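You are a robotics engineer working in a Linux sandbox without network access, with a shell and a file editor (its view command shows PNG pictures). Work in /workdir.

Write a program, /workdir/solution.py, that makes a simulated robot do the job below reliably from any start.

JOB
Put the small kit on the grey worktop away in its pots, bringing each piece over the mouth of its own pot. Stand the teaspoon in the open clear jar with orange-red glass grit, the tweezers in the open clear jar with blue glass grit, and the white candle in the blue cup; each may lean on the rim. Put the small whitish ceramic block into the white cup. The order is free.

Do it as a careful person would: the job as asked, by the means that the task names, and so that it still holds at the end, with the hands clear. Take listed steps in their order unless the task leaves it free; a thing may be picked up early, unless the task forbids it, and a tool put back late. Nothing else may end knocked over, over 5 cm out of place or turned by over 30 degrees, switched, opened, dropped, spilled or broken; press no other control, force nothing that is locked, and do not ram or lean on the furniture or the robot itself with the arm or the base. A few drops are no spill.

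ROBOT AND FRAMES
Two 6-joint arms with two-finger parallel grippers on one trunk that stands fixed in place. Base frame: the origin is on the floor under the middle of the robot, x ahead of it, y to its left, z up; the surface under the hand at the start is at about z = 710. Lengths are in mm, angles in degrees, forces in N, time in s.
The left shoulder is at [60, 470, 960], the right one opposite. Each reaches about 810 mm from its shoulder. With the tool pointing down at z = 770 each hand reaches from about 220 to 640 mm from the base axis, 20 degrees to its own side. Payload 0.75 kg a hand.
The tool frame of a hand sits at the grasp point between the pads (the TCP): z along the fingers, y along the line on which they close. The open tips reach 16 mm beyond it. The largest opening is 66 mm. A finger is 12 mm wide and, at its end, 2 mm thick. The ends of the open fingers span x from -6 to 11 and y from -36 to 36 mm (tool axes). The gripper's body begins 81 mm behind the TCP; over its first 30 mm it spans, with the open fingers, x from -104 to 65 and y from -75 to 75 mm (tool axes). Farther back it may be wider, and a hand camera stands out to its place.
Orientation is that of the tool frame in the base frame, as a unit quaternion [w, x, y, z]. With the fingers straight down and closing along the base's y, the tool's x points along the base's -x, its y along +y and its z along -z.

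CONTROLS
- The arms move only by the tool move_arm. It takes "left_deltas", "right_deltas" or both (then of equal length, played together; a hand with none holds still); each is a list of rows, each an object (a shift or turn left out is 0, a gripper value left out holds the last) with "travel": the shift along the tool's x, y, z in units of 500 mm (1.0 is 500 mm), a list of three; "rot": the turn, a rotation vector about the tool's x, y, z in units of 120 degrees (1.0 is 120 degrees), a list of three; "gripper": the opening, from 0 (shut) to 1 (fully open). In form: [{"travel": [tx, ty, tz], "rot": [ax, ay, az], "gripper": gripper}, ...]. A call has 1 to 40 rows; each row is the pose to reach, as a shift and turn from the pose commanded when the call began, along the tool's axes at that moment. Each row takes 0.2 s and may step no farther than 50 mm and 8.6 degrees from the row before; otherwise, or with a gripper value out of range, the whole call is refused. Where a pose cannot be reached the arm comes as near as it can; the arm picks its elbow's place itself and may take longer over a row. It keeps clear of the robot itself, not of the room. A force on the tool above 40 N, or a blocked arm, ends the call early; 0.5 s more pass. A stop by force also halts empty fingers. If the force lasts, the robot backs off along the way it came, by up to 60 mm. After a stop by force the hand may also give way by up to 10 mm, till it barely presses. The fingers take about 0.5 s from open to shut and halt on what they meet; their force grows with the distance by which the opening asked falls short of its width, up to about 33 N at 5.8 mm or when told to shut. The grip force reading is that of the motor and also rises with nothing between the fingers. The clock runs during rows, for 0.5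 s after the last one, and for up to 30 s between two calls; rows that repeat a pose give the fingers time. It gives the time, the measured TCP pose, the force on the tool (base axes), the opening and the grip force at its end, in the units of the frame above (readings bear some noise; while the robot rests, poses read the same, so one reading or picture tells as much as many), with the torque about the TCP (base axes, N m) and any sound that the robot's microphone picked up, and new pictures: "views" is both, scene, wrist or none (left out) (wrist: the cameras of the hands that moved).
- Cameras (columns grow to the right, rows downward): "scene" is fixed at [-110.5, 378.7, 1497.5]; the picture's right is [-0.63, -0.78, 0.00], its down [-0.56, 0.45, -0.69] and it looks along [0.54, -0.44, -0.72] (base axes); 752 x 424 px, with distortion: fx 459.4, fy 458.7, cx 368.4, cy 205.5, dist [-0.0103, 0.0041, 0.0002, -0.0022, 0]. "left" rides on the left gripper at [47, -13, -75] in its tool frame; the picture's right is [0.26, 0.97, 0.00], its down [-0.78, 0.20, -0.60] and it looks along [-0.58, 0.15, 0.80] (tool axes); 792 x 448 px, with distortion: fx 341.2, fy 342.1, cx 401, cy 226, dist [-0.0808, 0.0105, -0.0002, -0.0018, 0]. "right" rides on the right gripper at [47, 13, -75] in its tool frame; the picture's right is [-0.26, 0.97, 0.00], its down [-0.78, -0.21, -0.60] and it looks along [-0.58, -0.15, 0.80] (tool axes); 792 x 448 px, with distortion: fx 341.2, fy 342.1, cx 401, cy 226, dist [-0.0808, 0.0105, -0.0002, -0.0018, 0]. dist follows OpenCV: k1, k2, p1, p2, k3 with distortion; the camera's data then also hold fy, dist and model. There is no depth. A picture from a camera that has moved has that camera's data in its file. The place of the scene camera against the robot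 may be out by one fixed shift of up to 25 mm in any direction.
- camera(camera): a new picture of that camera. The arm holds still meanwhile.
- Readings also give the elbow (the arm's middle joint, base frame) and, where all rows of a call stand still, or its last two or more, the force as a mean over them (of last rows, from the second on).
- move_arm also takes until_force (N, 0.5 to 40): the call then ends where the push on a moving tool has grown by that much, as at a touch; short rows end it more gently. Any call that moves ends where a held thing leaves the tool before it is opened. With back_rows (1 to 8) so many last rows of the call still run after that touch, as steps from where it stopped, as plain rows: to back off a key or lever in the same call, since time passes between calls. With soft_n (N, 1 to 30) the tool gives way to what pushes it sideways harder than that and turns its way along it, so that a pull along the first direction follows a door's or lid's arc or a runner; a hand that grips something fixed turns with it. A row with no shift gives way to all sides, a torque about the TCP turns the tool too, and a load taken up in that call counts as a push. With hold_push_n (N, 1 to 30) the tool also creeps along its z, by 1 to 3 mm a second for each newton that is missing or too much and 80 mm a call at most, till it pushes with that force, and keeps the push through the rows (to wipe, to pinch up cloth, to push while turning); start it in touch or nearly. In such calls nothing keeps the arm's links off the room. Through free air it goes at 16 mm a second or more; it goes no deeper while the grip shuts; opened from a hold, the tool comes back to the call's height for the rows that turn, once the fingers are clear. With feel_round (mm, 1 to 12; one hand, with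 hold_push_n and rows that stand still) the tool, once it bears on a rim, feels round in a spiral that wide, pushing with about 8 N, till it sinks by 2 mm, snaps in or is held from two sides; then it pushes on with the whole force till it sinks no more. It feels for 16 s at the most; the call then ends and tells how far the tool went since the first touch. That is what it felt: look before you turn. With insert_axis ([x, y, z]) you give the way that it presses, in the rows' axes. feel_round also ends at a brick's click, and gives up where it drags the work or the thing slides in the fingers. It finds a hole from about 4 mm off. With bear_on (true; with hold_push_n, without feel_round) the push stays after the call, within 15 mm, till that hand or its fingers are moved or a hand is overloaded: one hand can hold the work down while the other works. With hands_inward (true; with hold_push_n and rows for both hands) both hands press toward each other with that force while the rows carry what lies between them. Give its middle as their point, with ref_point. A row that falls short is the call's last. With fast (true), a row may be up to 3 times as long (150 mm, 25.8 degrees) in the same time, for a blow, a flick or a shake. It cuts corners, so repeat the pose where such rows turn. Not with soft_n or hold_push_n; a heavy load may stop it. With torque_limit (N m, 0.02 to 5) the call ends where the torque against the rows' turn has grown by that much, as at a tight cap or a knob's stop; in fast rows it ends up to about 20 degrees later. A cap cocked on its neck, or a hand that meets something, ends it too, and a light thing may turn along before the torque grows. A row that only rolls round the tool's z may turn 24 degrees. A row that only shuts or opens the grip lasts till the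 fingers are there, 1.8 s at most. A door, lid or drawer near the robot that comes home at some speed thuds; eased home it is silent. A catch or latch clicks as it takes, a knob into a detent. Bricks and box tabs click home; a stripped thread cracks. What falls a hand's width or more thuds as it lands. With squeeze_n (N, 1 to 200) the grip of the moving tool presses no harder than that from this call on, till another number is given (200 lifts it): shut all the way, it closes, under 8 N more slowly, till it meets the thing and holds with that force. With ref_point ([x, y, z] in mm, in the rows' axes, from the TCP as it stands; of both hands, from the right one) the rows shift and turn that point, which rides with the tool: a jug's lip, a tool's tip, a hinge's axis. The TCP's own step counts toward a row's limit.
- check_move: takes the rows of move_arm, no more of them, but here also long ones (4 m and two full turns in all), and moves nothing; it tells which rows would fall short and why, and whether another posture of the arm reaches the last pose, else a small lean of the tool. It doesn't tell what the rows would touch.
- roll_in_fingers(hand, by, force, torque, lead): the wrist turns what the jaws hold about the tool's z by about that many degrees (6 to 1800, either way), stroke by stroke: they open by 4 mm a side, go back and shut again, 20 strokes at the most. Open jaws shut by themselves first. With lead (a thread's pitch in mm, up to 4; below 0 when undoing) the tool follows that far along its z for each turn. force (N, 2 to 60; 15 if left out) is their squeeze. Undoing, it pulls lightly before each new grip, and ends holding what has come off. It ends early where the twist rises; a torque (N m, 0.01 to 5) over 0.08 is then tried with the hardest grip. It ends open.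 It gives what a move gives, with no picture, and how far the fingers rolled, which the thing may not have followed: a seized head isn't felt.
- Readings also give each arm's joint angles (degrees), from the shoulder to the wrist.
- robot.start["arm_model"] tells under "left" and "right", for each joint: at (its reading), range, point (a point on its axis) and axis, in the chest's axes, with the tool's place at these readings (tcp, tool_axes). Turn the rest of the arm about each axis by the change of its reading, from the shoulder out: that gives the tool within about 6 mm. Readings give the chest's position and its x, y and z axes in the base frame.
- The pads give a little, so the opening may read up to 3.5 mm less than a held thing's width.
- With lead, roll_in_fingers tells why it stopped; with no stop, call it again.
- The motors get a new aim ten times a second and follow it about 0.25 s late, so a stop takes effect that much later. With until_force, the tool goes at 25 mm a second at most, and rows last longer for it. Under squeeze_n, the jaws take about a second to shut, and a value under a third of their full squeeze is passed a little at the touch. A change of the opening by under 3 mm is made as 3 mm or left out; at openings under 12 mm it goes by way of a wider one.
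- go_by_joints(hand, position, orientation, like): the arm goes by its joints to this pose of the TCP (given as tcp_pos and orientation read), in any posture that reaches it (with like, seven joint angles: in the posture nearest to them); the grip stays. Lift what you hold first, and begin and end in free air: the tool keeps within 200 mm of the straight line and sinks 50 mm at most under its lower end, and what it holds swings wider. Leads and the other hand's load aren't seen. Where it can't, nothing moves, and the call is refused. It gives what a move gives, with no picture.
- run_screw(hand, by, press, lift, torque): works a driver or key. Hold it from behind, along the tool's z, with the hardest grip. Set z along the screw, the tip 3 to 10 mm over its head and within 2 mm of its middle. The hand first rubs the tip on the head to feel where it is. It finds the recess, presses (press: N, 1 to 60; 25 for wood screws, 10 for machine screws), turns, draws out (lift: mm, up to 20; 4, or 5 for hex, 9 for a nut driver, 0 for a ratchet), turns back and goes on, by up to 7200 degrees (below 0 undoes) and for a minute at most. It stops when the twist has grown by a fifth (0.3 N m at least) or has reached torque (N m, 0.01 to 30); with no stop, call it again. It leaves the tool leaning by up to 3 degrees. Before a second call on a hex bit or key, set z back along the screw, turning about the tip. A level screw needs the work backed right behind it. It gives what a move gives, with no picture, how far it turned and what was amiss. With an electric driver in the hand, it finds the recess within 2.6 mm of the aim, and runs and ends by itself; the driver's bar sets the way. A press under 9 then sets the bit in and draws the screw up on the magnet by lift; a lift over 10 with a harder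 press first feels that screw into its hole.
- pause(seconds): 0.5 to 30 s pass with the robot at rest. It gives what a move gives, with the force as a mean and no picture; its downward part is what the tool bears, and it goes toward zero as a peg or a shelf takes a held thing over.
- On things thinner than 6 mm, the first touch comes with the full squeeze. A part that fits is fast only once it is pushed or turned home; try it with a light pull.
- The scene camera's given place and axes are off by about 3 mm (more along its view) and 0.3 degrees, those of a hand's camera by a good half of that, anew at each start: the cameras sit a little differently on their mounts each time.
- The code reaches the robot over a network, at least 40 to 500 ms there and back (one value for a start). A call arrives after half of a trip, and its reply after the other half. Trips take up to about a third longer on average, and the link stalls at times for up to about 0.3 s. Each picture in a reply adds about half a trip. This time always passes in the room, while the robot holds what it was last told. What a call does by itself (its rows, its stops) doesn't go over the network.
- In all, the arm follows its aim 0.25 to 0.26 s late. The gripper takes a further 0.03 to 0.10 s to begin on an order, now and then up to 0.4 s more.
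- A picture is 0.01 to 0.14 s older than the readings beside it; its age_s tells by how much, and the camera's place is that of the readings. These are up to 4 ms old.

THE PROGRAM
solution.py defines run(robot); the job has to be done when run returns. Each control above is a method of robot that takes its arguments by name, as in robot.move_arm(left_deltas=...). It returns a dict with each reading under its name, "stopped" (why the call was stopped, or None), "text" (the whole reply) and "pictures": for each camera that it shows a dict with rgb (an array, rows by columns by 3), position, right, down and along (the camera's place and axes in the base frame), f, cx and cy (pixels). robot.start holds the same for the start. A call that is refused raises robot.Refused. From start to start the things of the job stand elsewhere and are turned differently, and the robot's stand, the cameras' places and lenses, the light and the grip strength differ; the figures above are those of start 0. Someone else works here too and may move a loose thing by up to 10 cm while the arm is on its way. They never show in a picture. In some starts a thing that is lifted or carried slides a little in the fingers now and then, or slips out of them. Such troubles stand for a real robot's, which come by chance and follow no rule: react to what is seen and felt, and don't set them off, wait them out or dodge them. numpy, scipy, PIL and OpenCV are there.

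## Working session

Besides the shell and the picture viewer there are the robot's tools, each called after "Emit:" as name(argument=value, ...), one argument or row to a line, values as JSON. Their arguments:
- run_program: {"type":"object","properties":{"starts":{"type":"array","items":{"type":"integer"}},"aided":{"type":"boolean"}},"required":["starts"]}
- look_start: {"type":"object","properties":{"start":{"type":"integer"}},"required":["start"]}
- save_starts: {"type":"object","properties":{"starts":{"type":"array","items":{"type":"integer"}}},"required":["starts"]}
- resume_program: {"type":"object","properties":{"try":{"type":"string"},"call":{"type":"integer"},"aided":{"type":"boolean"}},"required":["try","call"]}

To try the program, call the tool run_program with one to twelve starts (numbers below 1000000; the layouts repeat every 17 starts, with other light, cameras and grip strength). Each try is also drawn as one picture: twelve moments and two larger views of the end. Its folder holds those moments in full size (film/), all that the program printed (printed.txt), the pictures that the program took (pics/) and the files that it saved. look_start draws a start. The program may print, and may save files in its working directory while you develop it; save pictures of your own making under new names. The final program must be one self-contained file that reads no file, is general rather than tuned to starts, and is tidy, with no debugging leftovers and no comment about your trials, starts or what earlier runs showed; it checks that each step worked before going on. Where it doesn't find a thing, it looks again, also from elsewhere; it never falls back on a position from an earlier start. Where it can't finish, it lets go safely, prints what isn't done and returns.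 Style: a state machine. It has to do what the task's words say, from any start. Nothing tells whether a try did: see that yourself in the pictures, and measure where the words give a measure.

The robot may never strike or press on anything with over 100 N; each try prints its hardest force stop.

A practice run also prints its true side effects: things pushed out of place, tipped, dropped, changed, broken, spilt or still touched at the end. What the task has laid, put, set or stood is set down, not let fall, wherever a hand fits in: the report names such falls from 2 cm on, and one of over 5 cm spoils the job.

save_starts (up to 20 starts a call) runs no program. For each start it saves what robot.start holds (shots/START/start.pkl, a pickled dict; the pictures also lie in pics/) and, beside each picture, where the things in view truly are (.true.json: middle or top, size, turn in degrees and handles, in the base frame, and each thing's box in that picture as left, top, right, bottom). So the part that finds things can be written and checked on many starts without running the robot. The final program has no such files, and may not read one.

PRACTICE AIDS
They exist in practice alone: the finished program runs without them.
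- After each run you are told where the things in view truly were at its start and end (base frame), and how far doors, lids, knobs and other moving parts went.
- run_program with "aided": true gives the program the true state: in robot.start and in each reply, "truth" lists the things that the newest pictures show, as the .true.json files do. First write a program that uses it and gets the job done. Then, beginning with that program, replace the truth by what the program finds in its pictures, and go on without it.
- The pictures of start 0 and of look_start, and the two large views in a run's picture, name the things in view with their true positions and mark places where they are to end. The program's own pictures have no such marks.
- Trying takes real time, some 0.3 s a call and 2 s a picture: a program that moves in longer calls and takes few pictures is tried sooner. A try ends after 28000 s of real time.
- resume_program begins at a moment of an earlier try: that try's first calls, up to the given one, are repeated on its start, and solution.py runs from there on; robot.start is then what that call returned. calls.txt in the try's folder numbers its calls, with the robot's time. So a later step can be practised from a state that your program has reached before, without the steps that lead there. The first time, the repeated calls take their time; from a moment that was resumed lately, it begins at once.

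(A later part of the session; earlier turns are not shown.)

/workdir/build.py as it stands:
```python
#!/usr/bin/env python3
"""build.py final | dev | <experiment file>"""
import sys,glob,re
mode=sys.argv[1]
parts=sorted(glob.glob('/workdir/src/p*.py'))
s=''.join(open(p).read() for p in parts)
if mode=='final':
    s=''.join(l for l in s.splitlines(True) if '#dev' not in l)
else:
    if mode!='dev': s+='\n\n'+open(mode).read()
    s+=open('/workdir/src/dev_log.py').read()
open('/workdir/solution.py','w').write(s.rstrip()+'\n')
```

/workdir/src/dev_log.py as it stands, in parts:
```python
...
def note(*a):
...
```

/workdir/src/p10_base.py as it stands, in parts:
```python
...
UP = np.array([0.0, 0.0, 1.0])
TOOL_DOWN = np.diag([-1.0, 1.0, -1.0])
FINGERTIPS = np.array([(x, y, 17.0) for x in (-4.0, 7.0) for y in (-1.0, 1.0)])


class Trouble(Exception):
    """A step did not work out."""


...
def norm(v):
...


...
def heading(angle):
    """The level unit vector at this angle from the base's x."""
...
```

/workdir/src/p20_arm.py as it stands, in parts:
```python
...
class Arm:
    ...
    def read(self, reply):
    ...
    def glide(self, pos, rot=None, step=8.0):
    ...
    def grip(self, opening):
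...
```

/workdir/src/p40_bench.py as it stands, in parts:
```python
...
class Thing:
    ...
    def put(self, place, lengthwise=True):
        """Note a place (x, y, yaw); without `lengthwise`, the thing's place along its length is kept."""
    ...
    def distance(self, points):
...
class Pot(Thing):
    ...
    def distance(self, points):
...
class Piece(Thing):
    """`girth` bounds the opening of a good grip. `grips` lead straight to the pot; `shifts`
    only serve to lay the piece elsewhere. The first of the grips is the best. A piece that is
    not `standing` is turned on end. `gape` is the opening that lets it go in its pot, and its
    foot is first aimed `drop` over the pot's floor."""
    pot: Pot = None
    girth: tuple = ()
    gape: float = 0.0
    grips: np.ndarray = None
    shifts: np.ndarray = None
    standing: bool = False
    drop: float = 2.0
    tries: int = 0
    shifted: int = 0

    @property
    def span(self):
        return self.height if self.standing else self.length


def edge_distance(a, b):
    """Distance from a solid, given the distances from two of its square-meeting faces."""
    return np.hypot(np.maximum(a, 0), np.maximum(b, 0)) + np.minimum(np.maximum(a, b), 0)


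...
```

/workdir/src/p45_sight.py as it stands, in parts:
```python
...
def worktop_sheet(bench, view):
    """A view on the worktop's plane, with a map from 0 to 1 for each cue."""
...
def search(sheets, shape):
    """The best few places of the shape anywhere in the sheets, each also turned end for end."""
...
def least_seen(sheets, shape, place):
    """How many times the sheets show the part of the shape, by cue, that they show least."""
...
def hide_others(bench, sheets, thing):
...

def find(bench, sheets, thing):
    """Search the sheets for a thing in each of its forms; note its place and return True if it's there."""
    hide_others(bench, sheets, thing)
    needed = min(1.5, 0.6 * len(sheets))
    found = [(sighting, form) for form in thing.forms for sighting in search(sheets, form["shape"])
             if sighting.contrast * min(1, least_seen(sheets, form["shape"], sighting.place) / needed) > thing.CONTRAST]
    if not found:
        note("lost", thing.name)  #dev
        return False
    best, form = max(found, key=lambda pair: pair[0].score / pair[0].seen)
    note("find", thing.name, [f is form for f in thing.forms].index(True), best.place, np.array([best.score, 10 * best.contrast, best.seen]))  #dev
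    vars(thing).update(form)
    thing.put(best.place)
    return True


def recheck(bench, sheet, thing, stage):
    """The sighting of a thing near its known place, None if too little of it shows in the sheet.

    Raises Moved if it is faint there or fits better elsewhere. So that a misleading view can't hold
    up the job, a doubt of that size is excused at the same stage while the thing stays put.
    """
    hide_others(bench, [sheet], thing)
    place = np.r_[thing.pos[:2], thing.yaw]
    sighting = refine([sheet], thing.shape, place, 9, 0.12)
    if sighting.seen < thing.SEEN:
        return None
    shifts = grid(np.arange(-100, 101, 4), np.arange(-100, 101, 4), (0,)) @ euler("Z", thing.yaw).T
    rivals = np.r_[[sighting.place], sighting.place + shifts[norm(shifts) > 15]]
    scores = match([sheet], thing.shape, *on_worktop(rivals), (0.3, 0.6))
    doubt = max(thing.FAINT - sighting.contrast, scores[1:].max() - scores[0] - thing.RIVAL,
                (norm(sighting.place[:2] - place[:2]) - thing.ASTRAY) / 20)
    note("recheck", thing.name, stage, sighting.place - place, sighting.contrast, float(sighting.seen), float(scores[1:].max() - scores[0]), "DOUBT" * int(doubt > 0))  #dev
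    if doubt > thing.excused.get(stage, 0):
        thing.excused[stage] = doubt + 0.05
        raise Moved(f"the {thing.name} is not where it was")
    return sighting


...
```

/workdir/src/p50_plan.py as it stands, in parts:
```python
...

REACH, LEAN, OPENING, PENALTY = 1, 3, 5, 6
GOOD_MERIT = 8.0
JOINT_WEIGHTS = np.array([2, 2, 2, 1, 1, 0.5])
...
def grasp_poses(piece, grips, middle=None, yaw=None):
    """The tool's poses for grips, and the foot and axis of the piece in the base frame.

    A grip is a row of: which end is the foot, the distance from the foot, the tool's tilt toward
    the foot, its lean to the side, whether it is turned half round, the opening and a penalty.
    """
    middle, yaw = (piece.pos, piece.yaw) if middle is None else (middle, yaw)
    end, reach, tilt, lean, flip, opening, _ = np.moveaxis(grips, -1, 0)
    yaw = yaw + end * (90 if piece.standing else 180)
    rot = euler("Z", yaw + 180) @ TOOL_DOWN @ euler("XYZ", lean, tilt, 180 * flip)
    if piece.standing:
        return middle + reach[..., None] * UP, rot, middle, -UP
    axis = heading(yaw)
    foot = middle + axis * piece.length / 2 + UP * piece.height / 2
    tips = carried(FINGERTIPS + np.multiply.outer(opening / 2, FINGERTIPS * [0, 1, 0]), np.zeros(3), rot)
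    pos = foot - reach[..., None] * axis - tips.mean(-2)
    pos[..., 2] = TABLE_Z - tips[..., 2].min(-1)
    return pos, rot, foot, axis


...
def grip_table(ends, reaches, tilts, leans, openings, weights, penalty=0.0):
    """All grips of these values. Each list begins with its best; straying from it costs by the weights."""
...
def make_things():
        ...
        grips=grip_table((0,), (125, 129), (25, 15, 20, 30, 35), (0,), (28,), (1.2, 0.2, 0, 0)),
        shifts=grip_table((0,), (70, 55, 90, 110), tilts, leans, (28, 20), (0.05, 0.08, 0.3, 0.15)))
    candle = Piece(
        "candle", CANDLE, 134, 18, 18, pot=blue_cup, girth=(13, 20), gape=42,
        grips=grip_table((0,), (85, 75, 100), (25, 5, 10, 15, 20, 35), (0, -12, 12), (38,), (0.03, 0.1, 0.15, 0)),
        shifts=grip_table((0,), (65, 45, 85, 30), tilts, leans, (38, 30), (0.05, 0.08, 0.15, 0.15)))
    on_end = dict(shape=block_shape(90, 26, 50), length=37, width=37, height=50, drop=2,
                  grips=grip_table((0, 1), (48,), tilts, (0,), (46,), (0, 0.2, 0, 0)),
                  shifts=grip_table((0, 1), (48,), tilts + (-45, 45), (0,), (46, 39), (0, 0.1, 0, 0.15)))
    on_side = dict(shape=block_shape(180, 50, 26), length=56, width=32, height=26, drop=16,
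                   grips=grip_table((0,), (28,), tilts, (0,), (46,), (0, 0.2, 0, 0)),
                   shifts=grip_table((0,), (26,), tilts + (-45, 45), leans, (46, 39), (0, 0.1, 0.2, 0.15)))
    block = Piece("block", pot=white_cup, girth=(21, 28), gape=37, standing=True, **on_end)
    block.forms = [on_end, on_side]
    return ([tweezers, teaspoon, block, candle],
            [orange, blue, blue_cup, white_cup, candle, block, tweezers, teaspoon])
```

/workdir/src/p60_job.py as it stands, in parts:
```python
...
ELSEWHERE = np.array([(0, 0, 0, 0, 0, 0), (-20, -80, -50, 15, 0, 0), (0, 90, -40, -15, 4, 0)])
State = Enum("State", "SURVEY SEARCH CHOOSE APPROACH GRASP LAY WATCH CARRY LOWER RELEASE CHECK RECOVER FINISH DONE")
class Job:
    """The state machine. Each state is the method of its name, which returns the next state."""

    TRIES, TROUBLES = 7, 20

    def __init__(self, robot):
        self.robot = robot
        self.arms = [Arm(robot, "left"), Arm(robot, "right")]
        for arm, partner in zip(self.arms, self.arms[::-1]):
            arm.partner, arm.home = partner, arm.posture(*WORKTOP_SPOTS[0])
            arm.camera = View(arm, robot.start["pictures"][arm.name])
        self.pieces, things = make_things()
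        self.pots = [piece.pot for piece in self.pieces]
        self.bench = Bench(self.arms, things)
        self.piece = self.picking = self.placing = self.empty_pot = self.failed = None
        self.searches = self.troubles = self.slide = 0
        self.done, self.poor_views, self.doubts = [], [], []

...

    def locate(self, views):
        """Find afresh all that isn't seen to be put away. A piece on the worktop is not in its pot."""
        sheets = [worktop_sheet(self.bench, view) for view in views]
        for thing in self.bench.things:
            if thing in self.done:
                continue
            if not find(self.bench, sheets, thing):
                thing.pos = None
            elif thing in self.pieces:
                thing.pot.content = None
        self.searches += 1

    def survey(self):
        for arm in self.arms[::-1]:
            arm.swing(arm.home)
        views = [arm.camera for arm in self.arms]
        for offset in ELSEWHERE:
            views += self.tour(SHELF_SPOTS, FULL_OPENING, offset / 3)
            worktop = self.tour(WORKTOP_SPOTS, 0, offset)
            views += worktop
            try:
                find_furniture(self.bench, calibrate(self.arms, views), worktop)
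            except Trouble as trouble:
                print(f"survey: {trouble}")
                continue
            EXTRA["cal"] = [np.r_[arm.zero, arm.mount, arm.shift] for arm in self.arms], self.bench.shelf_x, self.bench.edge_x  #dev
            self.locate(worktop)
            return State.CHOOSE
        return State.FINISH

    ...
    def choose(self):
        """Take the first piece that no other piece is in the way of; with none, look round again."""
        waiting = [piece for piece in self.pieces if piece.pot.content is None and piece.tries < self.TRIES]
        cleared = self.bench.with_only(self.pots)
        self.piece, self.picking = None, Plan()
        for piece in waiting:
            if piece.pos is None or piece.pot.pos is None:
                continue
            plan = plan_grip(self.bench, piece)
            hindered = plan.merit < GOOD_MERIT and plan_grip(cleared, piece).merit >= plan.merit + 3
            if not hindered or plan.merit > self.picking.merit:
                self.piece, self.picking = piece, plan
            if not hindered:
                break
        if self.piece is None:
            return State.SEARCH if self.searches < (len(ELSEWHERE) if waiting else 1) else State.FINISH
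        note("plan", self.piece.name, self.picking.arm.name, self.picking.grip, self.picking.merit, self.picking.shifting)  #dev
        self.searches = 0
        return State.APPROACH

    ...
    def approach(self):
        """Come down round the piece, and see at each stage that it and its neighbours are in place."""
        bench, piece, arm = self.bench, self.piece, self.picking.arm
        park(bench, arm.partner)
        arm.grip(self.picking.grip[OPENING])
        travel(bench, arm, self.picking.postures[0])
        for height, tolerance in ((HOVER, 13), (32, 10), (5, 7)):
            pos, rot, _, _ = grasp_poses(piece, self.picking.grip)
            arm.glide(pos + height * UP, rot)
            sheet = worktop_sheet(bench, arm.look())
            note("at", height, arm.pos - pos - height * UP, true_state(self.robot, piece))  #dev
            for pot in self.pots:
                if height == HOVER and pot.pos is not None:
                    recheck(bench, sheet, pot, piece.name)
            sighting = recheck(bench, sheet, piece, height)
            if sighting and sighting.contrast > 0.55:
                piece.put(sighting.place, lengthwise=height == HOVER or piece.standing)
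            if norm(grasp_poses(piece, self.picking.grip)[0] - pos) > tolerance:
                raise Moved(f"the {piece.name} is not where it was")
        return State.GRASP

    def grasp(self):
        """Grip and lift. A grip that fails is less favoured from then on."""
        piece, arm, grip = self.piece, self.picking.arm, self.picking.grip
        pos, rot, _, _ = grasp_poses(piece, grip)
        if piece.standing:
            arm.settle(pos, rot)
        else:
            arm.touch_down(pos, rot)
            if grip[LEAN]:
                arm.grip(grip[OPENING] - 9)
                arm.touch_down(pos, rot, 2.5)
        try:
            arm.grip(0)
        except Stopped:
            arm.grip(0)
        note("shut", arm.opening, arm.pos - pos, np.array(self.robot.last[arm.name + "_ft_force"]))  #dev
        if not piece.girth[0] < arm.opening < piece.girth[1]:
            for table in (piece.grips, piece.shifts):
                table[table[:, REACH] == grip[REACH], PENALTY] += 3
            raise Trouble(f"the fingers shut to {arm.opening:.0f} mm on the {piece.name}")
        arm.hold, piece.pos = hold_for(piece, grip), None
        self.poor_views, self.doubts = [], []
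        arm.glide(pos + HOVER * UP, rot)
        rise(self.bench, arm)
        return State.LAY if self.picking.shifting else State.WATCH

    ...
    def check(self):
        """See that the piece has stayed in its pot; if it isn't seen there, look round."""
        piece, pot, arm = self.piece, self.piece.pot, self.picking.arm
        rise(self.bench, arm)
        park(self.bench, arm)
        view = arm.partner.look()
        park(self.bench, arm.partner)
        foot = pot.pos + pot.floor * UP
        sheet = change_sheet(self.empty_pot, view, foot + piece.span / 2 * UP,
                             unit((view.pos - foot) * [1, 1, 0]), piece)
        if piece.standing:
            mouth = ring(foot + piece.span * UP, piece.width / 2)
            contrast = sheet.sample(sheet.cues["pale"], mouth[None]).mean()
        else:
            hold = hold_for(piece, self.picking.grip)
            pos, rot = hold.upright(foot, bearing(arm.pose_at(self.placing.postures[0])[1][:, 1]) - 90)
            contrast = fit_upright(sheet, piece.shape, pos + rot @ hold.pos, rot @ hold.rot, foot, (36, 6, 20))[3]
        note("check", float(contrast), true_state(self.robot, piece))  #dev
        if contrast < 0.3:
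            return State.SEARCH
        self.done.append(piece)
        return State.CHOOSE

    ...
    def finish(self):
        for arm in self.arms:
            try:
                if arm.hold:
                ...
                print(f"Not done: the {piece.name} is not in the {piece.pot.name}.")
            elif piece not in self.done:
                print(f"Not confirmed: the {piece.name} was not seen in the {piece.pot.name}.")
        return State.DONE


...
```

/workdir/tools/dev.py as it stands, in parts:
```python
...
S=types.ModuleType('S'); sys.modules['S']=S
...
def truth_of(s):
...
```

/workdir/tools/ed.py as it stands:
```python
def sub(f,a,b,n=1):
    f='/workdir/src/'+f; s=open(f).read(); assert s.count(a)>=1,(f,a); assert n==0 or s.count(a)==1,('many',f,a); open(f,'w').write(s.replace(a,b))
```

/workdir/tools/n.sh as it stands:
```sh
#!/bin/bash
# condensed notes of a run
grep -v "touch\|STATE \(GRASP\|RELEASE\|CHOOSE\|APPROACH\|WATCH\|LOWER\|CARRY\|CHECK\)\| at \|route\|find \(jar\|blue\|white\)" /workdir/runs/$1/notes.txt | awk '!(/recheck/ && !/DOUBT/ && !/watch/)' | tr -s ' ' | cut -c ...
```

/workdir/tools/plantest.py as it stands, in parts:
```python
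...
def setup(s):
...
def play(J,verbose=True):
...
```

```bash
cd /workdir && export OMP_NUM_THREADS=1; cat tools/movetest.py | head -30; cat /tmp/g1.txt; python3 - <<'E'
import sys; sys.path.insert(0,'/workdir/tools')
from dev import *
print({s:int(truth_of(s)['candle']['c'][0])-78 for s in range(17)})
E
grep -h -B1 "DOUBT" runs/01[34]_start*/notes.txt | grep " at 32" | cut -c1-100 | head -20
```

```text
import sys; sys.path.insert(0,'/workdir/tools')
from dev import *
rng=np.random.default_rng(0); R=[]
for run in sys.argv[2:]:
    b,T,out=data(run); common=None; known={}
    for o in out:
        if run=='011_start3' and o['i']>390: continue
        known.update(o['T'])
        for n,t in T.items():
            t.pos=None
            if n in known and (isinstance(t,S.Pot) or known[n][3]<740 and known[n][4] in(0,90)): t.put(known[n][:3]+(0 if common is None else common))
        if common is None:
            sh=[S.worktop_sheet(b,v) for v in o['views']]; E=[]
            for n,t in T.items():
                if isinstance(t,S.Pot) and t.pos is not None: S.hide_others(b,sh,t); E.append(S.refine(sh,t.shape,known[n][:3],9).place[:2]-known[n][:2])
            common=np.r_[np.median(E,0),0]
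        if o['kind']=='sweep': continue
        sh=S.worktop_sheet(b,o['views'][0]); p=T[o['name']]
        L=[p.pot] if o['kind']=='watch' else [p]+([t for t in T.values() if isinstance(t,S.Pot)] if o['h']==90 else [])
        for t in L:
            if t.pos is None or t.name=='candle' and run=='011_start4' and o['i']>410: continue
            true=np.r_[t.pos[:2],t.yaw]; S.hide_others(b,[sh],t)
            for d in (0,15,25,40,70):
                pl=true+d*S.heading(rng.random()*360)
                if isinstance(t,S.Piece) and d and rng.random()<.5: pl=true+d*S.heading(t.yaw+rng.choice([0,180])+rng.normal()*5)
                t.put(pl); s,m=S.recheck(b,sh,t); t.put(true)
                if s is None:
                    if d==0: break
                    R.append((run,o['i'],o['kind'],t.name,d,0,1,0,-1)); continue
                R.append((run,o['i'],o['kind'],t.name,d,*map(float,S.EXTRA['re'])))
{0: 275, 1: 275, 2: 275, 3: 275, 4: 225, 5: 225, 6: 225, 7: 175, 8: 225, 9: 225, 10: 225, 11: 275, 12: 275, 13: 275, 14: 225, 15: 225, 16: 225}
[160] at 32 [ 1.  -0.2 -0.9] TRUE [381.0, -4.0, 717.0] yaw -104.0 tilt 5 z [709.0, 725.0]
[294] at 32 [ 0.4  0.4 -0.6] TRUE [353.0, 330.0, 719.0] yaw -90.0 tilt 90 z [709.0, 729.0]
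[412] at 32 [0.9 0.3 0.3] TRUE [353.0, 280.0, 719.0] yaw -90.0 tilt 90 z [709.0, 729.0]
[454] at 32 [-0.1 -0.5 -0.1] TRUE [353.0, 280.0, 719.0] yaw -90.0 tilt 90 z [709.0, 729.0]
[186] at 32 [-1.6 -0.8 -1.1] TRUE [363.0, -119.0, 717.0] yaw 104.0 tilt 0 z [710.0, 724.0]
[228] at 32 [-0.1 -1.8 -0.7] TRUE [363.0, -119.0, 717.0] yaw 104.0 tilt 0 z [710.0, 724.0]
[105] at 32 [0.3 0.3 0.2] TRUE [442.0, 186.0, 711.0] yaw 87.0 tilt 0 z [710.0, 712.0]
[106] at 32 [-0.7  2.4 -1.5] TRUE [380.0, 191.0, 711.0] yaw -52.0 tilt 0 z [710.0, 712.0]
[105] at 32 [-1.4  1.9 -1.8] TRUE [376.0, 94.0, 711.0] yaw -128.0 tilt 0 z [710.0, 712.0]
[147] at 32 [-0.8 -2.6  1.6] TRUE [376.0, 94.0, 711.0] yaw -128.0 tilt 0 z [710.0, 712.0]
[189] at 32 [-0.7 -2.5 -0.4] TRUE [376.0, 94.0, 711.0] yaw -128.0 tilt 0 z [710.0, 712.0]
[300] at 32 [ 1.1 -0.1 -0.2] TRUE [353.0, 330.0, 719.0] yaw -90.0 tilt 90 z [709.0, 729.0]
[342] at 32 [ 1.9 -0.6 -0.1] TRUE [353.0, 330.0, 719.0] yaw -90.0 tilt 90 z [709.0, 729.0]
[328] at 32 [ 1.3  1.  -0.7] TRUE [315.0, 383.0, 719.0] yaw 180.0 tilt 90 z [708.0, 729.0]
[370] at 32 [ 0.9  0.1 -0.1] TRUE [315.0, 383.0, 719.0] yaw 180.0 tilt 90 z [708.0, 729.0]
[105] at 32 [ 1.  -0.3 -0.6] TRUE [374.0, 296.0, 711.0] yaw 175.0 tilt 0 z [710.0, 712.0]
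[234] at 32 [-0.2 -2.4 -0.9] TRUE [204.0, -262.0, 735.0] yaw 28.0 tilt 0 z [710.0, 760.0]
[256] at 32 [-0.6 -1.2 -1.1] TRUE [387.0, -222.0, 735.0] yaw -129.0 tilt 0 z [710.0, 760.0]
```

```bash
cd /workdir && export OMP_NUM_THREADS=1; python3 - <<'E'
import sys; sys.path.insert(0,'/workdir/tools')
from ed import sub
s=open('/workdir/src/p45_sight.py').read()
a=s[s.index('def find(bench'):s.index('def recheck(')]
b='''def find(bench, sheets, thing, lenience=0.0):
    """Search the sheets for a thing in each of its forms; note its place and return True if it's there.

    The best match is taken from among the sightings that are about as clear as the clearest.
    """
    hide_others(bench, sheets, thing)
    needed = min(1.5, 0.6 * len(sheets))
    found = [(sighting, form) for form in thing.forms for sighting in search(sheets, form["shape"])
             if sighting.place[0] > bench.edge_x + 5]
    clarity = np.array([sighting.contrast * min(1, least_seen(sheets, form["shape"], sighting.place) / needed)
                        for sighting, form in found])
    clear = clarity > max(thing.CONTRAST - lenience, clarity.max(initial=0) - 0.15)
    if not clear.any():
        note("lost", thing.name, float(clarity.max(initial=0)))  #dev
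        return False
    best, form = max(itertools.compress(found, clear), key=lambda pair: pair[0].score / pair[0].seen)
    note("find", thing.name, [f is form for f in thing.forms].index(True), best.place, np.array([best.score, 10 * best.contrast, best.seen]))  #dev
    vars(thing).update(form)
    thing.put(best.place)
    return True


'''
sub('p45_sight.py',a,b)
sub('p60_job.py','''        """Find afresh all that isn't seen to be put away. A piece on the worktop is not in its pot."""
        sheets = [worktop_sheet(self.bench, view) for view in views]
        for thing in self.bench.things:
            if thing in self.done:
                continue
            if not find(self.bench, sheets, thing):
                thing.pos = None
            elif thing in self.pieces:
                thing.pot.content = None
        self.searches += 1
''','''        """Find afresh all that isn't seen to be put away. A piece on the worktop is not in its pot.

        For what has to be on the worktop, a fainter sighting will do with each search.
        """
        sheets = [worktop_sheet(self.bench, view) for view in views]
        self.searches += 1
        for thing in self.bench.things:
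            if thing in self.done:
                continue
            potted = thing in self.pieces and thing.pot.content
            if not find(self.bench, sheets, thing, -0.04 if potted else 0.04 * (1 + self.searches)):
                thing.pos = None
            elif potted:
                thing.pot.content = None
''')
sub('p40_bench.py','''    @property
    def span(self):
        return self.height if self.standing else self.length
''','''    @property
    def span(self):
        return self.height if self.standing else self.length

    def disfavour(self, grip, *columns):
        """Add to the penalty of the grips that agree with this one in these columns."""
        for table in (self.grips, self.shifts):
            table[(table == grip)[:, columns].all(1), PENALTY] += 3
''')
sub('p50_plan.py','''REACH, LEAN, OPENING, PENALTY = 1, 3, 5, 6
''','')
sub('p10_base.py','''FINGERTIPS = np.array([(x, y, 17.0) for x in (-4.0, 7.0) for y in (-1.0, 1.0)])
''','''FINGERTIPS = np.array([(x, y, 17.0) for x in (-4.0, 7.0) for y in (-1.0, 1.0)])

# A grip is a row of: which end of the piece is its foot, the distance from the foot, the tool's tilt
# toward the foot, its lean to the side, whether it is turned half round, the opening and a penalty.
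END, REACH, TILT, LEAN, FLIP, OPENING, PENALTY = range(7)
''')
sub('p50_plan.py','''    """The tool's poses for grips, and the foot and axis of the piece in the base frame.

    A grip is a row of: which end is the foot, the distance from the foot, the tool's tilt toward
    the foot, its lean to the side, whether it is turned half round, the opening and a penalty.
    """
''','''    """The tool's poses for grips, and the foot and axis of the piece in the base frame."""
''')
sub('p60_job.py','''            for table in (piece.grips, piece.shifts):
                table[table[:, REACH] == grip[REACH], PENALTY] += 3
''','''            piece.disfavour(grip, REACH)
''')
sub('p60_job.py','''            arm.glide(pos + height * UP, rot)
            sheet =''','''            arm.glide(pos + height * UP, rot)
            if norm(pos + height * UP - arm.pos) > 12:
                piece.disfavour(self.picking.grip, END, FLIP)
                piece.disfavour(self.picking.grip, REACH, TILT)
                raise Trouble(f"the {arm.name} hand fell short of the {piece.name}")
            sheet =''')
sub('p50_plan.py','''shifts=grip_table((0, 1), (48,), tilts + (-45, 45), (0,), (46, 39), (0, 0.1, 0, 0.15)))''','''shifts=grip_table((0, 1), (48, 56), tilts + (-45, 45), leans[:3], (46, 36), (0.4, 0.1, 0.5, 0.2)))''')
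sub('p60_job.py','TRIES, TROUBLES = 7, 20','TRIES, TROUBLES = 9, 25')
E
cat > tools/shaketest.py <<'E'
"""plan whole jobs with one thing moved by 40-100 mm"""
import sys; sys.path.insert(0,'/workdir/tools')
from plantest import *
import re
for seed in range(int(sys.argv[1]),int(sys.argv[2])):
    rng=np.random.default_rng(seed); s=seed%17; J=setup(s); b=J.bench
    t=b.things[rng.choice(8,p=[.04]*4+[.21]*4)]; old=np.r_[t.pos[:2],t.yaw]
    for _ in range(200):
        pl=old+rng.uniform(40,100)*S.heading(rng.random()*360)+[0,0,rng.uniform(-28,28)]
        body=np.r_[pl[:2],715]+S.heading(pl[2])*np.linspace(-.5,.5,9)[:,None]*(t.length-t.width)
        d=min([o.distance(body).min() for o in b.things if o is not t]+[body[:,0].min()-b.edge_x-2,b.shelf_x-body[:,0].max()])-t.width/2
        if d>8: break
    t.put(pl); o=play(J); m=min(int(x) for x in re.findall(r'\] (-?\d+) (?:w|SHIFT)',o)+[99])
    print(seed,s,t.name[-9:],pl.astype(int),'gap %.0f'%d,'min',m,'BAD '+o if 'LEFT' in o or '!!' in o else 'stars' if '*' in o else '',flush=True)
E
(timeout 560 python3 tools/shaketest.py 0 60 > /tmp/s1.txt 2>&1 &); timeout 560 python3 tools/shaketest.py 60 120 > /tmp/s2.txt 2>&1; cat /tmp/s1.txt /tmp/s2.txt | wc -l; cat /tmp/s1.txt /tmp/s2.txt | awk '/BAD|stars|Error/ || /min (-|[0-4] )/' | cut -c1-250 | head -30
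```

```text
80
2 2 candle [396 339  -3] gap 52 min 0 
4 4 teaspoon [358  33  99] gap 27 min 2 
16 16 block [446  -4 146] gap 11 min 15 BAD twee l[ 0 42 0 0 0 30] 21 SHIFT->[275 245] 270 11 | twee l[ 0 124 20 0 0 28] 15 w1112 11211 | teas l[ 0 70 0 10 1 28] 18 SHIFT->[310 140] 90 13 | teas r[ 0 125 25 0 1 28] 18 w193 11411 | cand l[ 0 65 0 0 1 
19 2 block [ 332 -335  185] gap 37 min 0 
36 2 candle [355 372 -20] gap 15 min 0 
65 14 blue grit [375 159  20] gap 41 min 4 
70 2 block [ 352 -317  155] gap 57 min 0 
87 2 block [ 368 -217  172] gap 10 min 0 
```

```bash
cd /workdir && export OMP_NUM_THREADS=1; python3 - <<'E'
import sys; sys.path.insert(0,'/workdir/tools')
from ed import sub
sub('p50_plan.py','return ([tweezers, teaspoon, block, candle],','return ([block, tweezers, teaspoon, candle],')
E
(timeout 500 python3 tools/plantest.py 0 1 2 3 4 5 6 9 14 > /tmp/p1.txt 2>&1 &); timeout 500 python3 tools/plantest.py 7 8 10 11 12 13 15 16 > /tmp/p2.txt 2>&1; python3 tools/shaketest.py 16 17 | cut -c1-100; sleep 10; cat /tmp/p1.txt /tmp/p2.txt | sed 's/\[[^]]*\]//g; s/SHIFT->/S/g; s/ [0-9]\{5\}\b//g' | cut -c1-180; grep "^2 " /tmp/p1.txt | cut -c1-200
```

```text
16 16 block [446  -4 146] gap 11 min 5 
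0 bloc r 21 w305 | twee l 17 w1190 | teas l 18 w938 | cand l 18 w284 21.3
1 bloc r 24 w232 | twee l 15 w903 | teas r 18 w750 | cand l 20 w605 11.2
2 bloc r 24 w287 | twee l -0 S 90 12 | twee r 17 w1237 | teas r 12 w750 | cand l 20 w643 16.0
3 bloc r 22 w231 | twee l 18 w345 | teas l 16 w603 | cand l 17 w136 15.4
4 bloc r 24 w48 | twee l 15 w815 | teas r 15 S 90 11 | teas r 18 w308 | cand l 24 S 90 11 | cand l 22 w246 21.8
5 bloc r 24 w496 | twee l 22 S 270 11 | twee l 19 w1158 | teas r 18 w984 | cand l 8 w524 16.8
6 bloc r 22 w729 | twee l 14 w942 | teas r 22 S 90 11 | teas r 17 w876 | cand l 24 S 90 11 | cand l 22 w83 20.2
9 bloc r 24 w583 | twee l 20 S 180 13 | twee l 16 w409 | teas l 16 w731 | cand l 24 S 90 11 | cand l 22 w96 19.1
14 bloc r 24 w134 | twee l 7 S 330 13 | twee l 17 w1202 | teas r 8 w1019 | cand l 24 S 90 11 | cand l 22 w109 24.4
7 bloc r 24 w166 | twee l 17 w877 | teas r 20 S 90 11 | teas r 18 w681 | cand l 22 S 90 12 | cand l 22 w39 17.6
8 bloc r 22 w514 | twee l 15 w1304 | teas r 20 S 90 12 | teas r 17 w876 | cand l 24 S 90 11 | cand l 22 w241 21.5
10 bloc r 24 w642 | twee l 18 w1318 | teas l 19 S 90 12 | teas r 18 w207 | cand l 24 S 90 11 | cand l 22 w81 16.2
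11 bloc r 22 w692 | twee l 13 w835 | teas r 18 w842 | cand l 18 w335 13.7
12 bloc r 21 w27 | twee l 19 w1457 | teas r 17 w510 | cand l 20 w369 21.2
13 bloc r 22 w790 | twee l 15 w753 | teas r 18 w1150 | cand l 18 w157 12.2
15 bloc r 22 w210 | twee l 16 S 150 13 | twee l 16 w672 | teas l 20 S 0 12 | teas r 18 w184 | cand l 20 S 270 11 | cand l 22 w514 20.7
16 bloc r 20 w221 | twee l 21 S 90 11 | twee l 17 w193 | teas l 18 S 90 13 | teas r 18 w193 | cand l 24 S 270 11 | cand l 22 w241 22.8
2 bloc r[ 0 48 0 0 1 46] 24 w287 11111 | twee l[ 0 55 -8 -20 1 22] -0 SHIFT->[360 105] 90 12 | twee r[ 0 150 15 0 0 33] 17 w1237 11211 | teas r[ 0 125 15 0 1 28] 12 w750 11211 | cand l[ 0 85 25 12 1 3
```

```bash
cd /workdir && export OMP_NUM_THREADS=1; grep -h "lost" runs/01[34]_start*/notes.txt | awk '{$1="";print}' | sort | uniq -c; grep -h "find blue cup\|find white cup" runs/014_start*/notes.txt | tr -d '[]' | awk '{print $3, $(NF-1)}' | sort -k2 -n | head -4; python3 - <<'E'
import sys; sys.path.insert(0,'/workdir/tools')
from ed import sub
s=open('/workdir/src/p60_job.py').read()
a=s[s.index('    def locate('):s.index('    def survey(')]
b='''    def locate(self, views):
        """Find all things afresh. A piece that is found on the worktop is not in its pot.

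        For what has to be on the worktop, a fainter sighting will do with each search; for a piece
        that was seen in its pot, it takes a very clear one.
        """
        sheets = [worktop_sheet(self.bench, view) for view in views]
        self.searches += 1
        for thing in self.bench.things:
            potted = thing in self.pieces and thing.pot.content is thing
            lenience = -0.12 * (thing in self.confirmed) if potted else 0.04 * (1 + self.searches)
            if not find(self.bench, sheets, thing, lenience):
                thing.pos = None
            elif potted:
                thing.pot.content = None
                self.confirmed.discard(thing)

'''
sub('p60_job.py',a,b)
sub('p60_job.py','self.done, self.poor_views, self.doubts = [], [], []','self.confirmed, self.poor_views, self.doubts = set(), [], []')
sub('p60_job.py','self.done.append(piece)','self.confirmed.add(piece)')
sub('p60_job.py','elif piece not in self.done:','elif piece not in self.confirmed:')
sub('p60_job.py','''        """Take the first piece that no other piece is in the way of; with none, look round again."""
        waiting = [piece for piece in self.pieces if piece.pot.content is None and piece.tries < self.TRIES]
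''','''        """Take the first piece that no other piece is in the way of.

        Look round again while a thing is missing or no piece can be taken, and once more at the end.
        """
        waiting = [piece for piece in self.pieces if piece.pot.content is None and piece.tries < self.TRIES]
        if any(thing.pos is None for thing in self.pots + waiting) and self.searches < len(ELSEWHERE):
            return State.SEARCH
''')
E
grep -n "self.done" src/p60_job.py; sed -i 's/for t in b.things\[4:\]:\n                c=copy/&/' tools/findtest.py; (timeout 400 python3 tools/findtest.py 008_start9 008_start2 > /tmp/ft1.txt 2>&1 &); timeout 400 python3 tools/findtest.py 008_start24 009_start1 | cut -c1-230; sleep 20; cut -c1-230 /tmp/ft1.txt
```

```text
      3  lost block
      1  lost jar with orange-red grit
      3  lost teaspoon
      5  lost tweezers
white 6.7
white 6.7
blue 6.8
blue 7.
008_start24 98 -red grit 2/0 c7.1 | blue grit 4/0 c8.2 | blue cup 7/0 c9.3 | white cup 1/0 c7.7 | candle 4/1 c9.3 | block 3/-1 c8.6 | tweezers 5/1 c8.6 | teaspoon 4/0 c8.2 172
009_start1 98 -red grit 3/0 c9.0 | blue grit 2/0 c9.5 | blue cup 1/0 c9.5 | white cup 4/0 c8.7 | candle 2/0 c9.1 | block 2/-6 c9.6 !!!! | tweezers 1/1 c8.8 | teaspoon 4/2 c8.0 93
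008_start9 98 -red grit 10/0 c6.4 | blue grit 11/0 c6.8 | blue cup 9/0 c9.3 | white cup 12/0 c7.7 !!!! | candle 10/0 c9.3 | block 11/2 c9.1 | tweezers 9/1 c7.9 | teaspoon 12/0 c8.6 154
```

```bash
cd /workdir && grep "lost jar" runs/01[34]_start*/notes.txt; grep "find jar" runs/01[34]_start*/notes.txt | tr -d '[]' | awk '{print $(NF-1), $NF, $1, $5}' | sort -n | head -12
```

```text
runs/013_start6/notes.txt:[409] lost jar with orange-red grit
5.2 6.6 runs/014_start8/notes.txt:291 orange-red
5.3 6.4 runs/014_start8/notes.txt:250 orange-red
5.4 6.6 runs/014_start8/notes.txt:450 orange-red
5.5 5.3 runs/014_start15/notes.txt:441 orange-red
5.5 5.4 runs/014_start15/notes.txt:363 orange-red
5.8 5.6 runs/013_start14/notes.txt:519 orange-red
6.1 5.5 runs/013_start14/notes.txt:270 orange-red
6.2 5.6 runs/013_start14/notes.txt:221 orange-red
6.2 6.7 runs/013_start14/notes.txt:98 orange-red
6.3 5.6 runs/013_start14/notes.txt:323 orange-red
6.3 6.7 runs/013_start6/notes.txt:213 orange-red
6.5 7.6 runs/014_start16/notes.txt:323 blue
```

```bash
cd /workdir && export OMP_NUM_THREADS=1; python3 - <<'E'
import sys; sys.path.insert(0,'/workdir/tools')
from ed import sub
sub('p60_job.py','''        that was seen in its pot, it takes a very clear one.
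''','''        that was seen in its pot, it takes a very clear one. A filled pot stays an obstacle if it is missed.
''')
sub('p60_job.py','''            if not find(self.bench, sheets, thing, lenience):
                thing.pos = None
            elif potted:
                thing.pot.content = None
                self.confirmed.discard(thing)
''','''            found = find(self.bench, sheets, thing, lenience)
            if found and potted:
                thing.pot.content = None
                self.confirmed.discard(thing)
            elif not found and not (thing in self.pots and thing.content):
                thing.pos = None
''')
E
python3 tools/plantest.py 2 | cut -c1-100; rm -rf /tmp/src_bak7; cp -r src /tmp/src_bak7; ./build.py dev && python3 -c "import ast;ast.parse(open('solution.py').read())"
```

```text
2 bloc r[ 0 48 0 0 1 46] 24 w287 11111 | twee l[ 0 55 -8 -20 1 22] -0 SHIFT->[360 105] 90 12 | twee 
```

Emit:
run_program(
  starts=[19,24,36,22,31],
  aided=true,
)

```text
start 19: the program ran to its end; ended at 625 s after 426 calls; force stops 0; side effects: none; picture: runs/015_start19/film.png
truly, at the start (base frame, mm): teaspoon middle [356.0, -175.0, 717.0], turned -152.0 degrees; jar use orange top [524.0, -43.0, 714.0], turned 26.0 degrees; tweezers middle [435.0, 112.0, 711.0], turned 86.0 degrees; jar use blue top [498.0, 83.0, 714.0], turned 166.0 degrees; spare candle middle [353.0, 280.0, 719.0], turned -90.0 degrees; cup top [489.0, 192.0, 714.0], turned 88.0 degrees; tall kiln post middle [344.0, -278.0, 735.0], turned 170.0 degrees; mixing cup middle [533.0, -292.0, 738.0], turned 11.0 degrees; frit jar middle [498.0, 83.0, 767.0], turned 166.0 degrees; tweezers arm middle [436.0, 125.0, 715.0], turned to -0.0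 degrees (shut 0.0, open 4.0); mixing cup middle [489.0, 192.0, 738.0], turned 88.0 degrees; frit jar middle [524.0, -43.0, 767.0], turned 26.0 degrees; jar lid middle [698.0, -197.0, 1012.0], turned -96.0 degrees; frit stock jar middle [693.0, 104.0, 1065.0], turned -104.0 degrees; jar lid middle [705.0, -110.0, 1012.0], turned -82.0 degrees; powder stock jar middle [700.0, -74.0, 1137.0], turned -102.0 degrees
truly, at the end (base frame, mm): teaspoon middle [538.0, -41.0, 788.0], turned -157.0 degrees; jar use orange top [524.0, -43.0, 714.0], turned 26.0 degrees; tweezers middle [511.0, 93.0, 792.0], turned -138.0 degrees; jar use blue top [498.0, 84.0, 714.0], turned 166.0 degrees; spare candle middle [491.0, 192.0, 781.0], turned 85.0 degrees; cup top [491.0, 191.0, 714.0], turned 88.0 degrees; tall kiln post middle [535.0, -295.0, 739.0], turned -122.0 degrees; mixing cup middle [534.0, -292.0, 738.0], turned 10.0 degrees; jar lid middle [693.0, -343.0, 1012.0], turned -86.0 degrees; powder stock jar middle [701.0, -309.0, 1137.0], turned -105.0 degrees; powder stock jar middle [704.0, -383.0, 1137.0], turned -108.0 degrees; frit stock jar middle [701.0, 347.0, 1065.0], turned -89.0 degrees; jar lid middle [694.0, -271.0, 1012.0], turned -89.0 degrees; frit stock jar middle [700.0, 361.0, 1213.0], turned -103.0 degrees; jar lid middle [701.0, -309.0, 1189.0], turned -105.0 degrees; frit stock jar middle [699.0, 260.0, 1065.0], turned -84.0 degrees
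truly, parts that move: tweezers arm turns from 0 (shut) to 4 (open) degrees: -0 at the start, -0 to 0.1 on the way, -0 at the end
lay: the left arm stopped: stopped (left hand): the held thing left the tool; the commanded pose is now the measured one
approach: the blue cup is not where it was

start 24: the program ran to its end; ended at 511 s after 374 calls; force stops 0; side effects: none; picture: runs/015_start24/film.png
truly, at the start (base frame, mm): teaspoon middle [300.0, -121.0, 717.0], turned 177.0 degrees; jar use orange top [435.0, -63.0, 714.0], turned 148.0 degrees; tweezers middle [307.0, 220.0, 711.0], turned 170.0 degrees; jar use blue top [378.0, 58.0, 714.0], turned -149.0 degrees; spare candle middle [253.0, 280.0, 719.0], turned -90.0 degrees; cup top [426.0, 326.0, 714.0], turned -91.0 degrees; tall kiln post middle [294.0, -252.0, 735.0], turned 23.0 degrees; mixing cup middle [429.0, -246.0, 738.0], turned -92.0 degrees; frit stock jar middle [599.0, 260.0, 1065.0], turned -84.0 degrees; frit stock jar middle [604.0, 179.0, 1065.0], turned -82.0 degrees; jar lid middle [600.0, 189.0, 968.0], turned -109.0 degrees; frit stock jar middle [593.0, 104.0, 1065.0], turned -104.0 degrees; jar lid middle [601.0, 268.0, 968.0], turned -98.0 degrees; frit stock jar middle [601.0, 347.0, 1065.0], turned -89.0 degrees; frit stock jar middle [600.0, 274.0, 1213.0], turned -88.0 degrees; frit stock jar middle [604.0, 189.0, 1213.0], turned -105.0 degrees
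truly, at the end (base frame, mm): teaspoon middle [442.0, -52.0, 786.0], turned -111.0 degrees; tweezers middle [390.0, 49.0, 792.0], turned 164.0 degrees; jar use blue top [378.0, 58.0, 714.0], turned -149.0 degrees; spare candle middle [428.0, 328.0, 781.0], turned 131.0 degrees; cup top [427.0, 326.0, 714.0], turned -91.0 degrees; tall kiln post middle [436.0, -246.0, 739.0], turned 150.0 degrees; mixing cup middle [430.0, -246.0, 738.0], turned -92.0 degrees; powder stock jar middle [601.0, -309.0, 1137.0], turned -105.0 degrees; jar lid middle [593.0, -343.0, 1012.0], turned -86.0 degrees; powder stock jar middle [604.0, -383.0, 1137.0], turned -108.0 degrees; frit stock jar middle [601.0, 347.0, 1065.0], turned -89.0 degrees; jar lid middle [594.0, -271.0, 1012.0], turned -89.0 degrees; jar lid middle [601.0, -309.0, 1189.0], turned -105.0 degrees; frit stock jar middle [599.0, 260.0, 1065.0], turned -84.0 degrees; jar lid middle [604.0, -383.0, 1189.0], turned -108.0 degrees; powder stock jar middle [604.0, -234.0, 1137.0], turned -85.0 degrees
truly, parts that move: tweezers arm turns from 0 (shut) to 4 (open) degrees: -0 at the start, -0 to -0 on the way, -0 at the end

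start 36: the program ran to its end; ended at 544 s after 383 calls; force stops 0; side effects: none; picture: runs/015_start36/film.png
truly, at the start (base frame, mm): teaspoon middle [356.0, -175.0, 717.0], turned -152.0 degrees; jar use orange top [524.0, -43.0, 714.0], turned 26.0 degrees; tweezers middle [435.0, 112.0, 711.0], turned 86.0 degrees; jar use blue top [498.0, 83.0, 714.0], turned 166.0 degrees; spare candle middle [353.0, 280.0, 719.0], turned -90.0 degrees; cup top [489.0, 192.0, 714.0], turned 88.0 degrees; tall kiln post middle [344.0, -278.0, 735.0], turned 170.0 degrees; mixing cup middle [533.0, -292.0, 738.0], turned 11.0 degrees; frit jar middle [498.0, 83.0, 767.0], turned 166.0 degrees; tweezers arm middle [436.0, 125.0, 715.0], turned to -0.0 degrees (shut 0.0, open 4.0); frit jar middle [524.0, -43.0, 767.0], turned 26.0 degrees; jar lid middle [698.0, -197.0, 1012.0], turned -96.0 degrees; mixing cup middle [489.0, 192.0, 738.0], turned 88.0 degrees; powder stock jar middle [698.0, -197.0, 960.0], turned -96.0 degrees; jar lid middle [694.0, -271.0, 1012.0], turned -89.0 degrees; powder stock jar middle [694.0, -271.0, 960.0], turned -89.0 degrees
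truly, at the end (base frame, mm): teaspoon middle [538.0, -43.0, 787.0], turned -175.0 degrees; tweezers middle [506.0, 73.0, 791.0], turned 121.0 degrees; jar use blue top [498.0, 83.0, 714.0], turned 166.0 degrees; spare candle middle [492.0, 193.0, 781.0], turned 86.0 degrees; cup top [491.0, 191.0, 714.0], turned 88.0 degrees; tall kiln post middle [535.0, -292.0, 739.0], turned -122.0 degrees; mixing cup middle [534.0, -292.0, 738.0], turned 11.0 degrees; jar lid middle [693.0, -343.0, 1012.0], turned -86.0 degrees; powder stock jar middle [701.0, -309.0, 1137.0], turned -105.0 degrees; jar lid middle [701.0, 347.0, 1117.0], turned -89.0 degrees; powder stock jar middle [704.0, -383.0, 1137.0], turned -108.0 degrees; frit stock jar middle [701.0, 347.0, 1065.0], turned -89.0 degrees; jar lid middle [699.0, 260.0, 1117.0], turned -84.0 degrees; jar lid middle [694.0, -271.0, 1012.0], turned -89.0 degrees; jar lid middle [700.0, 434.0, 1117.0], turned -91.0 degrees; frit stock jar middle [700.0, 361.0, 1213.0], turned -103.0 degrees
truly, parts that move: tweezers arm turns from 0 (shut) to 4 (open) degrees: -0 at the start, -0 to 3.2 on the way, -0 at the end
grasp: the tweezers slipped out of the left hand

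start 22: the program ran to its end; ended at 557 s after 385 calls; force stops 0; side effects: none; picture: runs/015_start22/film.png
truly, at the start (base frame, mm): teaspoon middle [391.0, -104.0, 717.0], turned 82.0 degrees; jar use orange top [486.0, -57.0, 714.0], turned -42.0 degrees; tweezers middle [319.0, 44.0, 711.0], turned -177.0 degrees; jar use blue top [483.0, 55.0, 714.0], turned -110.0 degrees; spare candle middle [303.0, 280.0, 719.0], turned -90.0 degrees; cup top [457.0, 164.0, 714.0], turned 155.0 degrees; tall kiln post middle [337.0, -379.0, 735.0], turned -45.0 degrees; mixing cup middle [432.0, -305.0, 738.0], turned -7.0 degrees; mixing cup middle [457.0, 164.0, 738.0], turned 155.0 degrees; frit jar middle [483.0, 55.0, 767.0], turned -110.0 degrees; jar lid middle [650.0, 189.0, 968.0], turned -109.0 degrees; jar lid middle [654.0, 109.0, 968.0], turned -94.0 degrees; frit stock jar middle [650.0, 189.0, 916.0], turned -109.0 degrees; frit stock jar middle [654.0, 179.0, 1065.0], turned -82.0 degrees; frit stock jar middle [654.0, 109.0, 916.0], turned -94.0 degrees; tweezers arm middle [306.0, 44.0, 715.0], turned to -0.0 degrees (shut 0.0, open 4.0)
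truly, at the end (base frame, mm): teaspoon middle [488.0, -45.0, 784.0], turned -107.0 degrees; tweezers middle [491.0, 40.0, 792.0], turned 117.0 degrees; jar use blue top [483.0, 55.0, 714.0], turned -110.0 degrees; spare candle middle [458.0, 164.0, 781.0], turned 96.0 degrees; cup top [458.0, 163.0, 714.0], turned 155.0 degrees; tall kiln post middle [434.0, -307.0, 739.0], turned -40.0 degrees; mixing cup middle [433.0, -305.0, 738.0], turned -7.0 degrees; powder stock jar middle [651.0, -309.0, 1137.0], turned -105.0 degrees; jar lid middle [643.0, -343.0, 1012.0], turned -86.0 degrees; powder stock jar middle [654.0, -383.0, 1137.0], turned -108.0 degrees; frit stock jar middle [651.0, 347.0, 1065.0], turned -89.0 degrees; jar lid middle [645.0, -271.0, 1012.0], turned -89.0 degrees; jar lid middle [651.0, -309.0, 1189.0], turned -105.0 degrees; frit stock jar middle [649.0, 260.0, 1065.0], turned -84.0 degrees; jar lid middle [654.0, -383.0, 1189.0], turned -108.0 degrees; powder stock jar middle [654.0, -234.0, 1137.0], turned -84.0 degrees
truly, parts that move: tweezers arm turns from 0 (shut) to 4 (open) degrees: -0 at the start, -0 to -0 on the way, -0 at the end
Not confirmed: the teaspoon was not seen in the jar with orange-red grit.

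start 31: the program ran to its end; ended at 636 s after 434 calls; force stops 0; side effects: none; picture: runs/015_start31/film.png
truly, at the start (base frame, mm): teaspoon middle [363.0, -119.0, 717.0], turned 104.0 degrees; jar use orange top [490.0, -80.0, 714.0], turned -149.0 degrees; tweezers middle [520.0, 191.0, 711.0], turned -5.0 degrees; jar use blue top [426.0, 109.0, 714.0], turned 36.0 degrees; spare candle middle [303.0, 330.0, 719.0], turned -90.0 degrees; cup top [483.0, 269.0, 714.0], turned -177.0 degrees; tall kiln post middle [343.0, -298.0, 735.0], turned -123.0 degrees; mixing cup middle [458.0, -235.0, 738.0], turned -153.0 degrees; frit jar middle [426.0, 109.0, 767.0], turned 36.0 degrees; frit stock jar middle [643.0, 154.0, 1065.0], turned -104.0 degrees; jar lid middle [650.0, 239.0, 968.0], turned -109.0 degrees; jar lid middle [654.0, 159.0, 968.0], turned -94.0 degrees; frit stock jar middle [654.0, 229.0, 1065.0], turned -82.0 degrees; mixing cup middle [483.0, 269.0, 738.0], turned -177.0 degrees; frit stock jar middle [654.0, 159.0, 916.0], turned -94.0 degrees; frit stock jar middle [650.0, 239.0, 916.0], turned -109.0 degrees
truly, at the end (base frame, mm): teaspoon middle [503.0, -74.0, 786.0], turned -131.0 degrees; jar use orange top [491.0, -80.0, 714.0], turned -148.0 degrees; tweezers middle [431.0, 92.0, 792.0], turned 105.0 degrees; jar use blue top [426.0, 109.0, 714.0], turned 36.0 degrees; spare candle middle [483.0, 266.0, 781.0], turned 1.0 degrees; cup top [484.0, 269.0, 714.0], turned -177.0 degrees; tall kiln post middle [463.0, -235.0, 739.0], turned -61.0 degrees; mixing cup middle [459.0, -234.0, 738.0], turned -153.0 degrees; frit stock jar middle [649.0, 310.0, 1065.0], turned -84.0 degrees; powder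 stock jar middle [654.0, -333.0, 1137.0], turned -108.0 degrees; jar lid middle [643.0, -293.0, 1012.0], turned -86.0 degrees; frit stock jar middle [651.0, 397.0, 1065.0], turned -89.0 degrees; powder stock jar middle [651.0, -259.0, 1137.0], turned -105.0 degrees; powder stock jar middle [654.0, -413.0, 1137.0], turned -111.0 degrees; jar lid middle [651.0, -407.0, 1012.0], turned -92.0 degrees; jar lid middle [654.0, -333.0, 1189.0], turned -108.0 degrees
truly, parts that move: tweezers arm turns from 0 (shut) to 4 (open) degrees: -0 at the start, -0 to 0.7 on the way, -0 at the end
approach: the teaspoon is not where it was
```

```bash
cd /workdir; for s in 19 36; do echo "== $s"; tools/n.sh 015_start$s | grep -v "unmoved\|placing\|find [cb]\|find teas\|STATE\|REFUSED\|'watch'\|upright\| hold \|lost\| down " | cut -c1-120 | head -14; done; grep -h "lost" runs/015*/notes.txt | awk '{print $NF,$3}' | sort -rn | head -6; grep -h "check\|shut" runs/015_start{22,31}/notes.txt | grep -v recheck | cut -c1-20 | tr '\n' ' '
```

```text
== 19
[98] find tweezers 0 [430.4 111.2 86.4] [0.8 8.5 8.6]
[98] plan block right [ 0. 48. 0. 0. 1. 46. 0.] 23.86 False
[110] shut 25.10 [-0.5 -0.7 0.6] [10.4 6.1 -0.5]
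[140] check 0.81 TRUE [535.0, -295.0, 739.0] yaw -122.0 tilt 0 z [714.0, 764.0]
[140] plan tweezers left [ 0. 55. -8. -20. 0. 22. 8.9] -0.80 True
[159] shut 7.70 [ 0.3 -1.2 -1.8] [ 1.5 -2.2 0.7]
[162] STOPPED go_by_joints stopped (left hand): the held thing left the tool; the commanded pose is now the measured one
[162] TROUBLE the left arm stopped: stopped (left hand): the held thing left the tool; the commanded pose is now the mea
[196] find tweezers 0 [379.5 77.9 59.7] [0.4 8.6 7.3]
[196] plan tweezers right [ 0. 150. 15. 0. 1. 33. 4.] 18.06 False
[201] recheck blue cup tweezers [0.9 2.1 0. ] 0.44 0.98 0.45 DOUBT
[201] TROUBLE the blue cup is not where it was
[235] find tweezers 0 [379.7 78. 59.7] [0.3 8.5 7.4]
[235] plan tweezers right [ 0. 150. 15. 0. 1. 33. 4.] 18.06 False
== 36
[98] find tweezers 0 [429.7 110.6 86.5] [0.8 8.6 8. ]
[98] plan block right [ 0. 48. 0. 0. 1. 46. 0.] 23.61 False
[109] shut 25.60 [ 1.2 2.1 -1.3] [-4.4 -2.5 5.7]
[140] check 0.88 TRUE [535.0, -292.0, 739.0] yaw -122.0 tilt 0 z [714.0, 764.0]
[140] plan tweezers left [ 0. 55. -8. -20. 0. 22. 8.9] -0.37 True
[159] shut 7.70 [ 1.6 -0.3 -0.9] [-4.1 5.3 1. ]
[160] TROUBLE the tweezers slipped out of the left hand
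[194] find tweezers 0 [364.8 113. 80.5] [0.3 8.5 6. ]
[194] plan tweezers right [ 0. 150. 15. 0. 1. 33. 4.] 16.73 False
[209] shut 16.30 [-1.1 4. -1. ] [ 4.6 10.8 0.9]
[245] check 0.68 TRUE [506.0, 73.0, 791.0] yaw 120.0 tilt 90 z [712.0, 871.0]
[245] plan teaspoon right [ 0. 125. 15. 0. 1. 28. 2.] 12.21 False
[260] shut 8.30 [ 2.5 0.1 -0.7] [10. 8.9 0.3]
[297] check 0.56 TRUE [538.0, -43.0, 787.0] yaw -175.0 tilt 80 z [716.0, 857.0]
0.52 block
0.51 teaspoon
0.39 candle
0.36 teaspoon
0.22 block
0.21 tweezers
[109] shut 25.00 [ 0 [140] check 0.50 TRU [155] shut 9.40 [ 1. [182] shut 16.00 [ 0 [222] check 0.47 TRU [237] shut 8.20 [ 2. [274] check 0.12 TRU [320] shut 16.40 [ 0 [353] check 0.53 TRU [111] shut 25.20 [1. [142] check 0.66 TRU [157] shut 6.50 [ 3. [188] shut 16.40 [-0 [229] check 0.70 TRU [285] shut 8.30 [ 1. [324] check 0.34 TRU [337] shut 16.10 [ 0 [362] shut 16.10 [ 0 [402] check 0.51 TRU 
```

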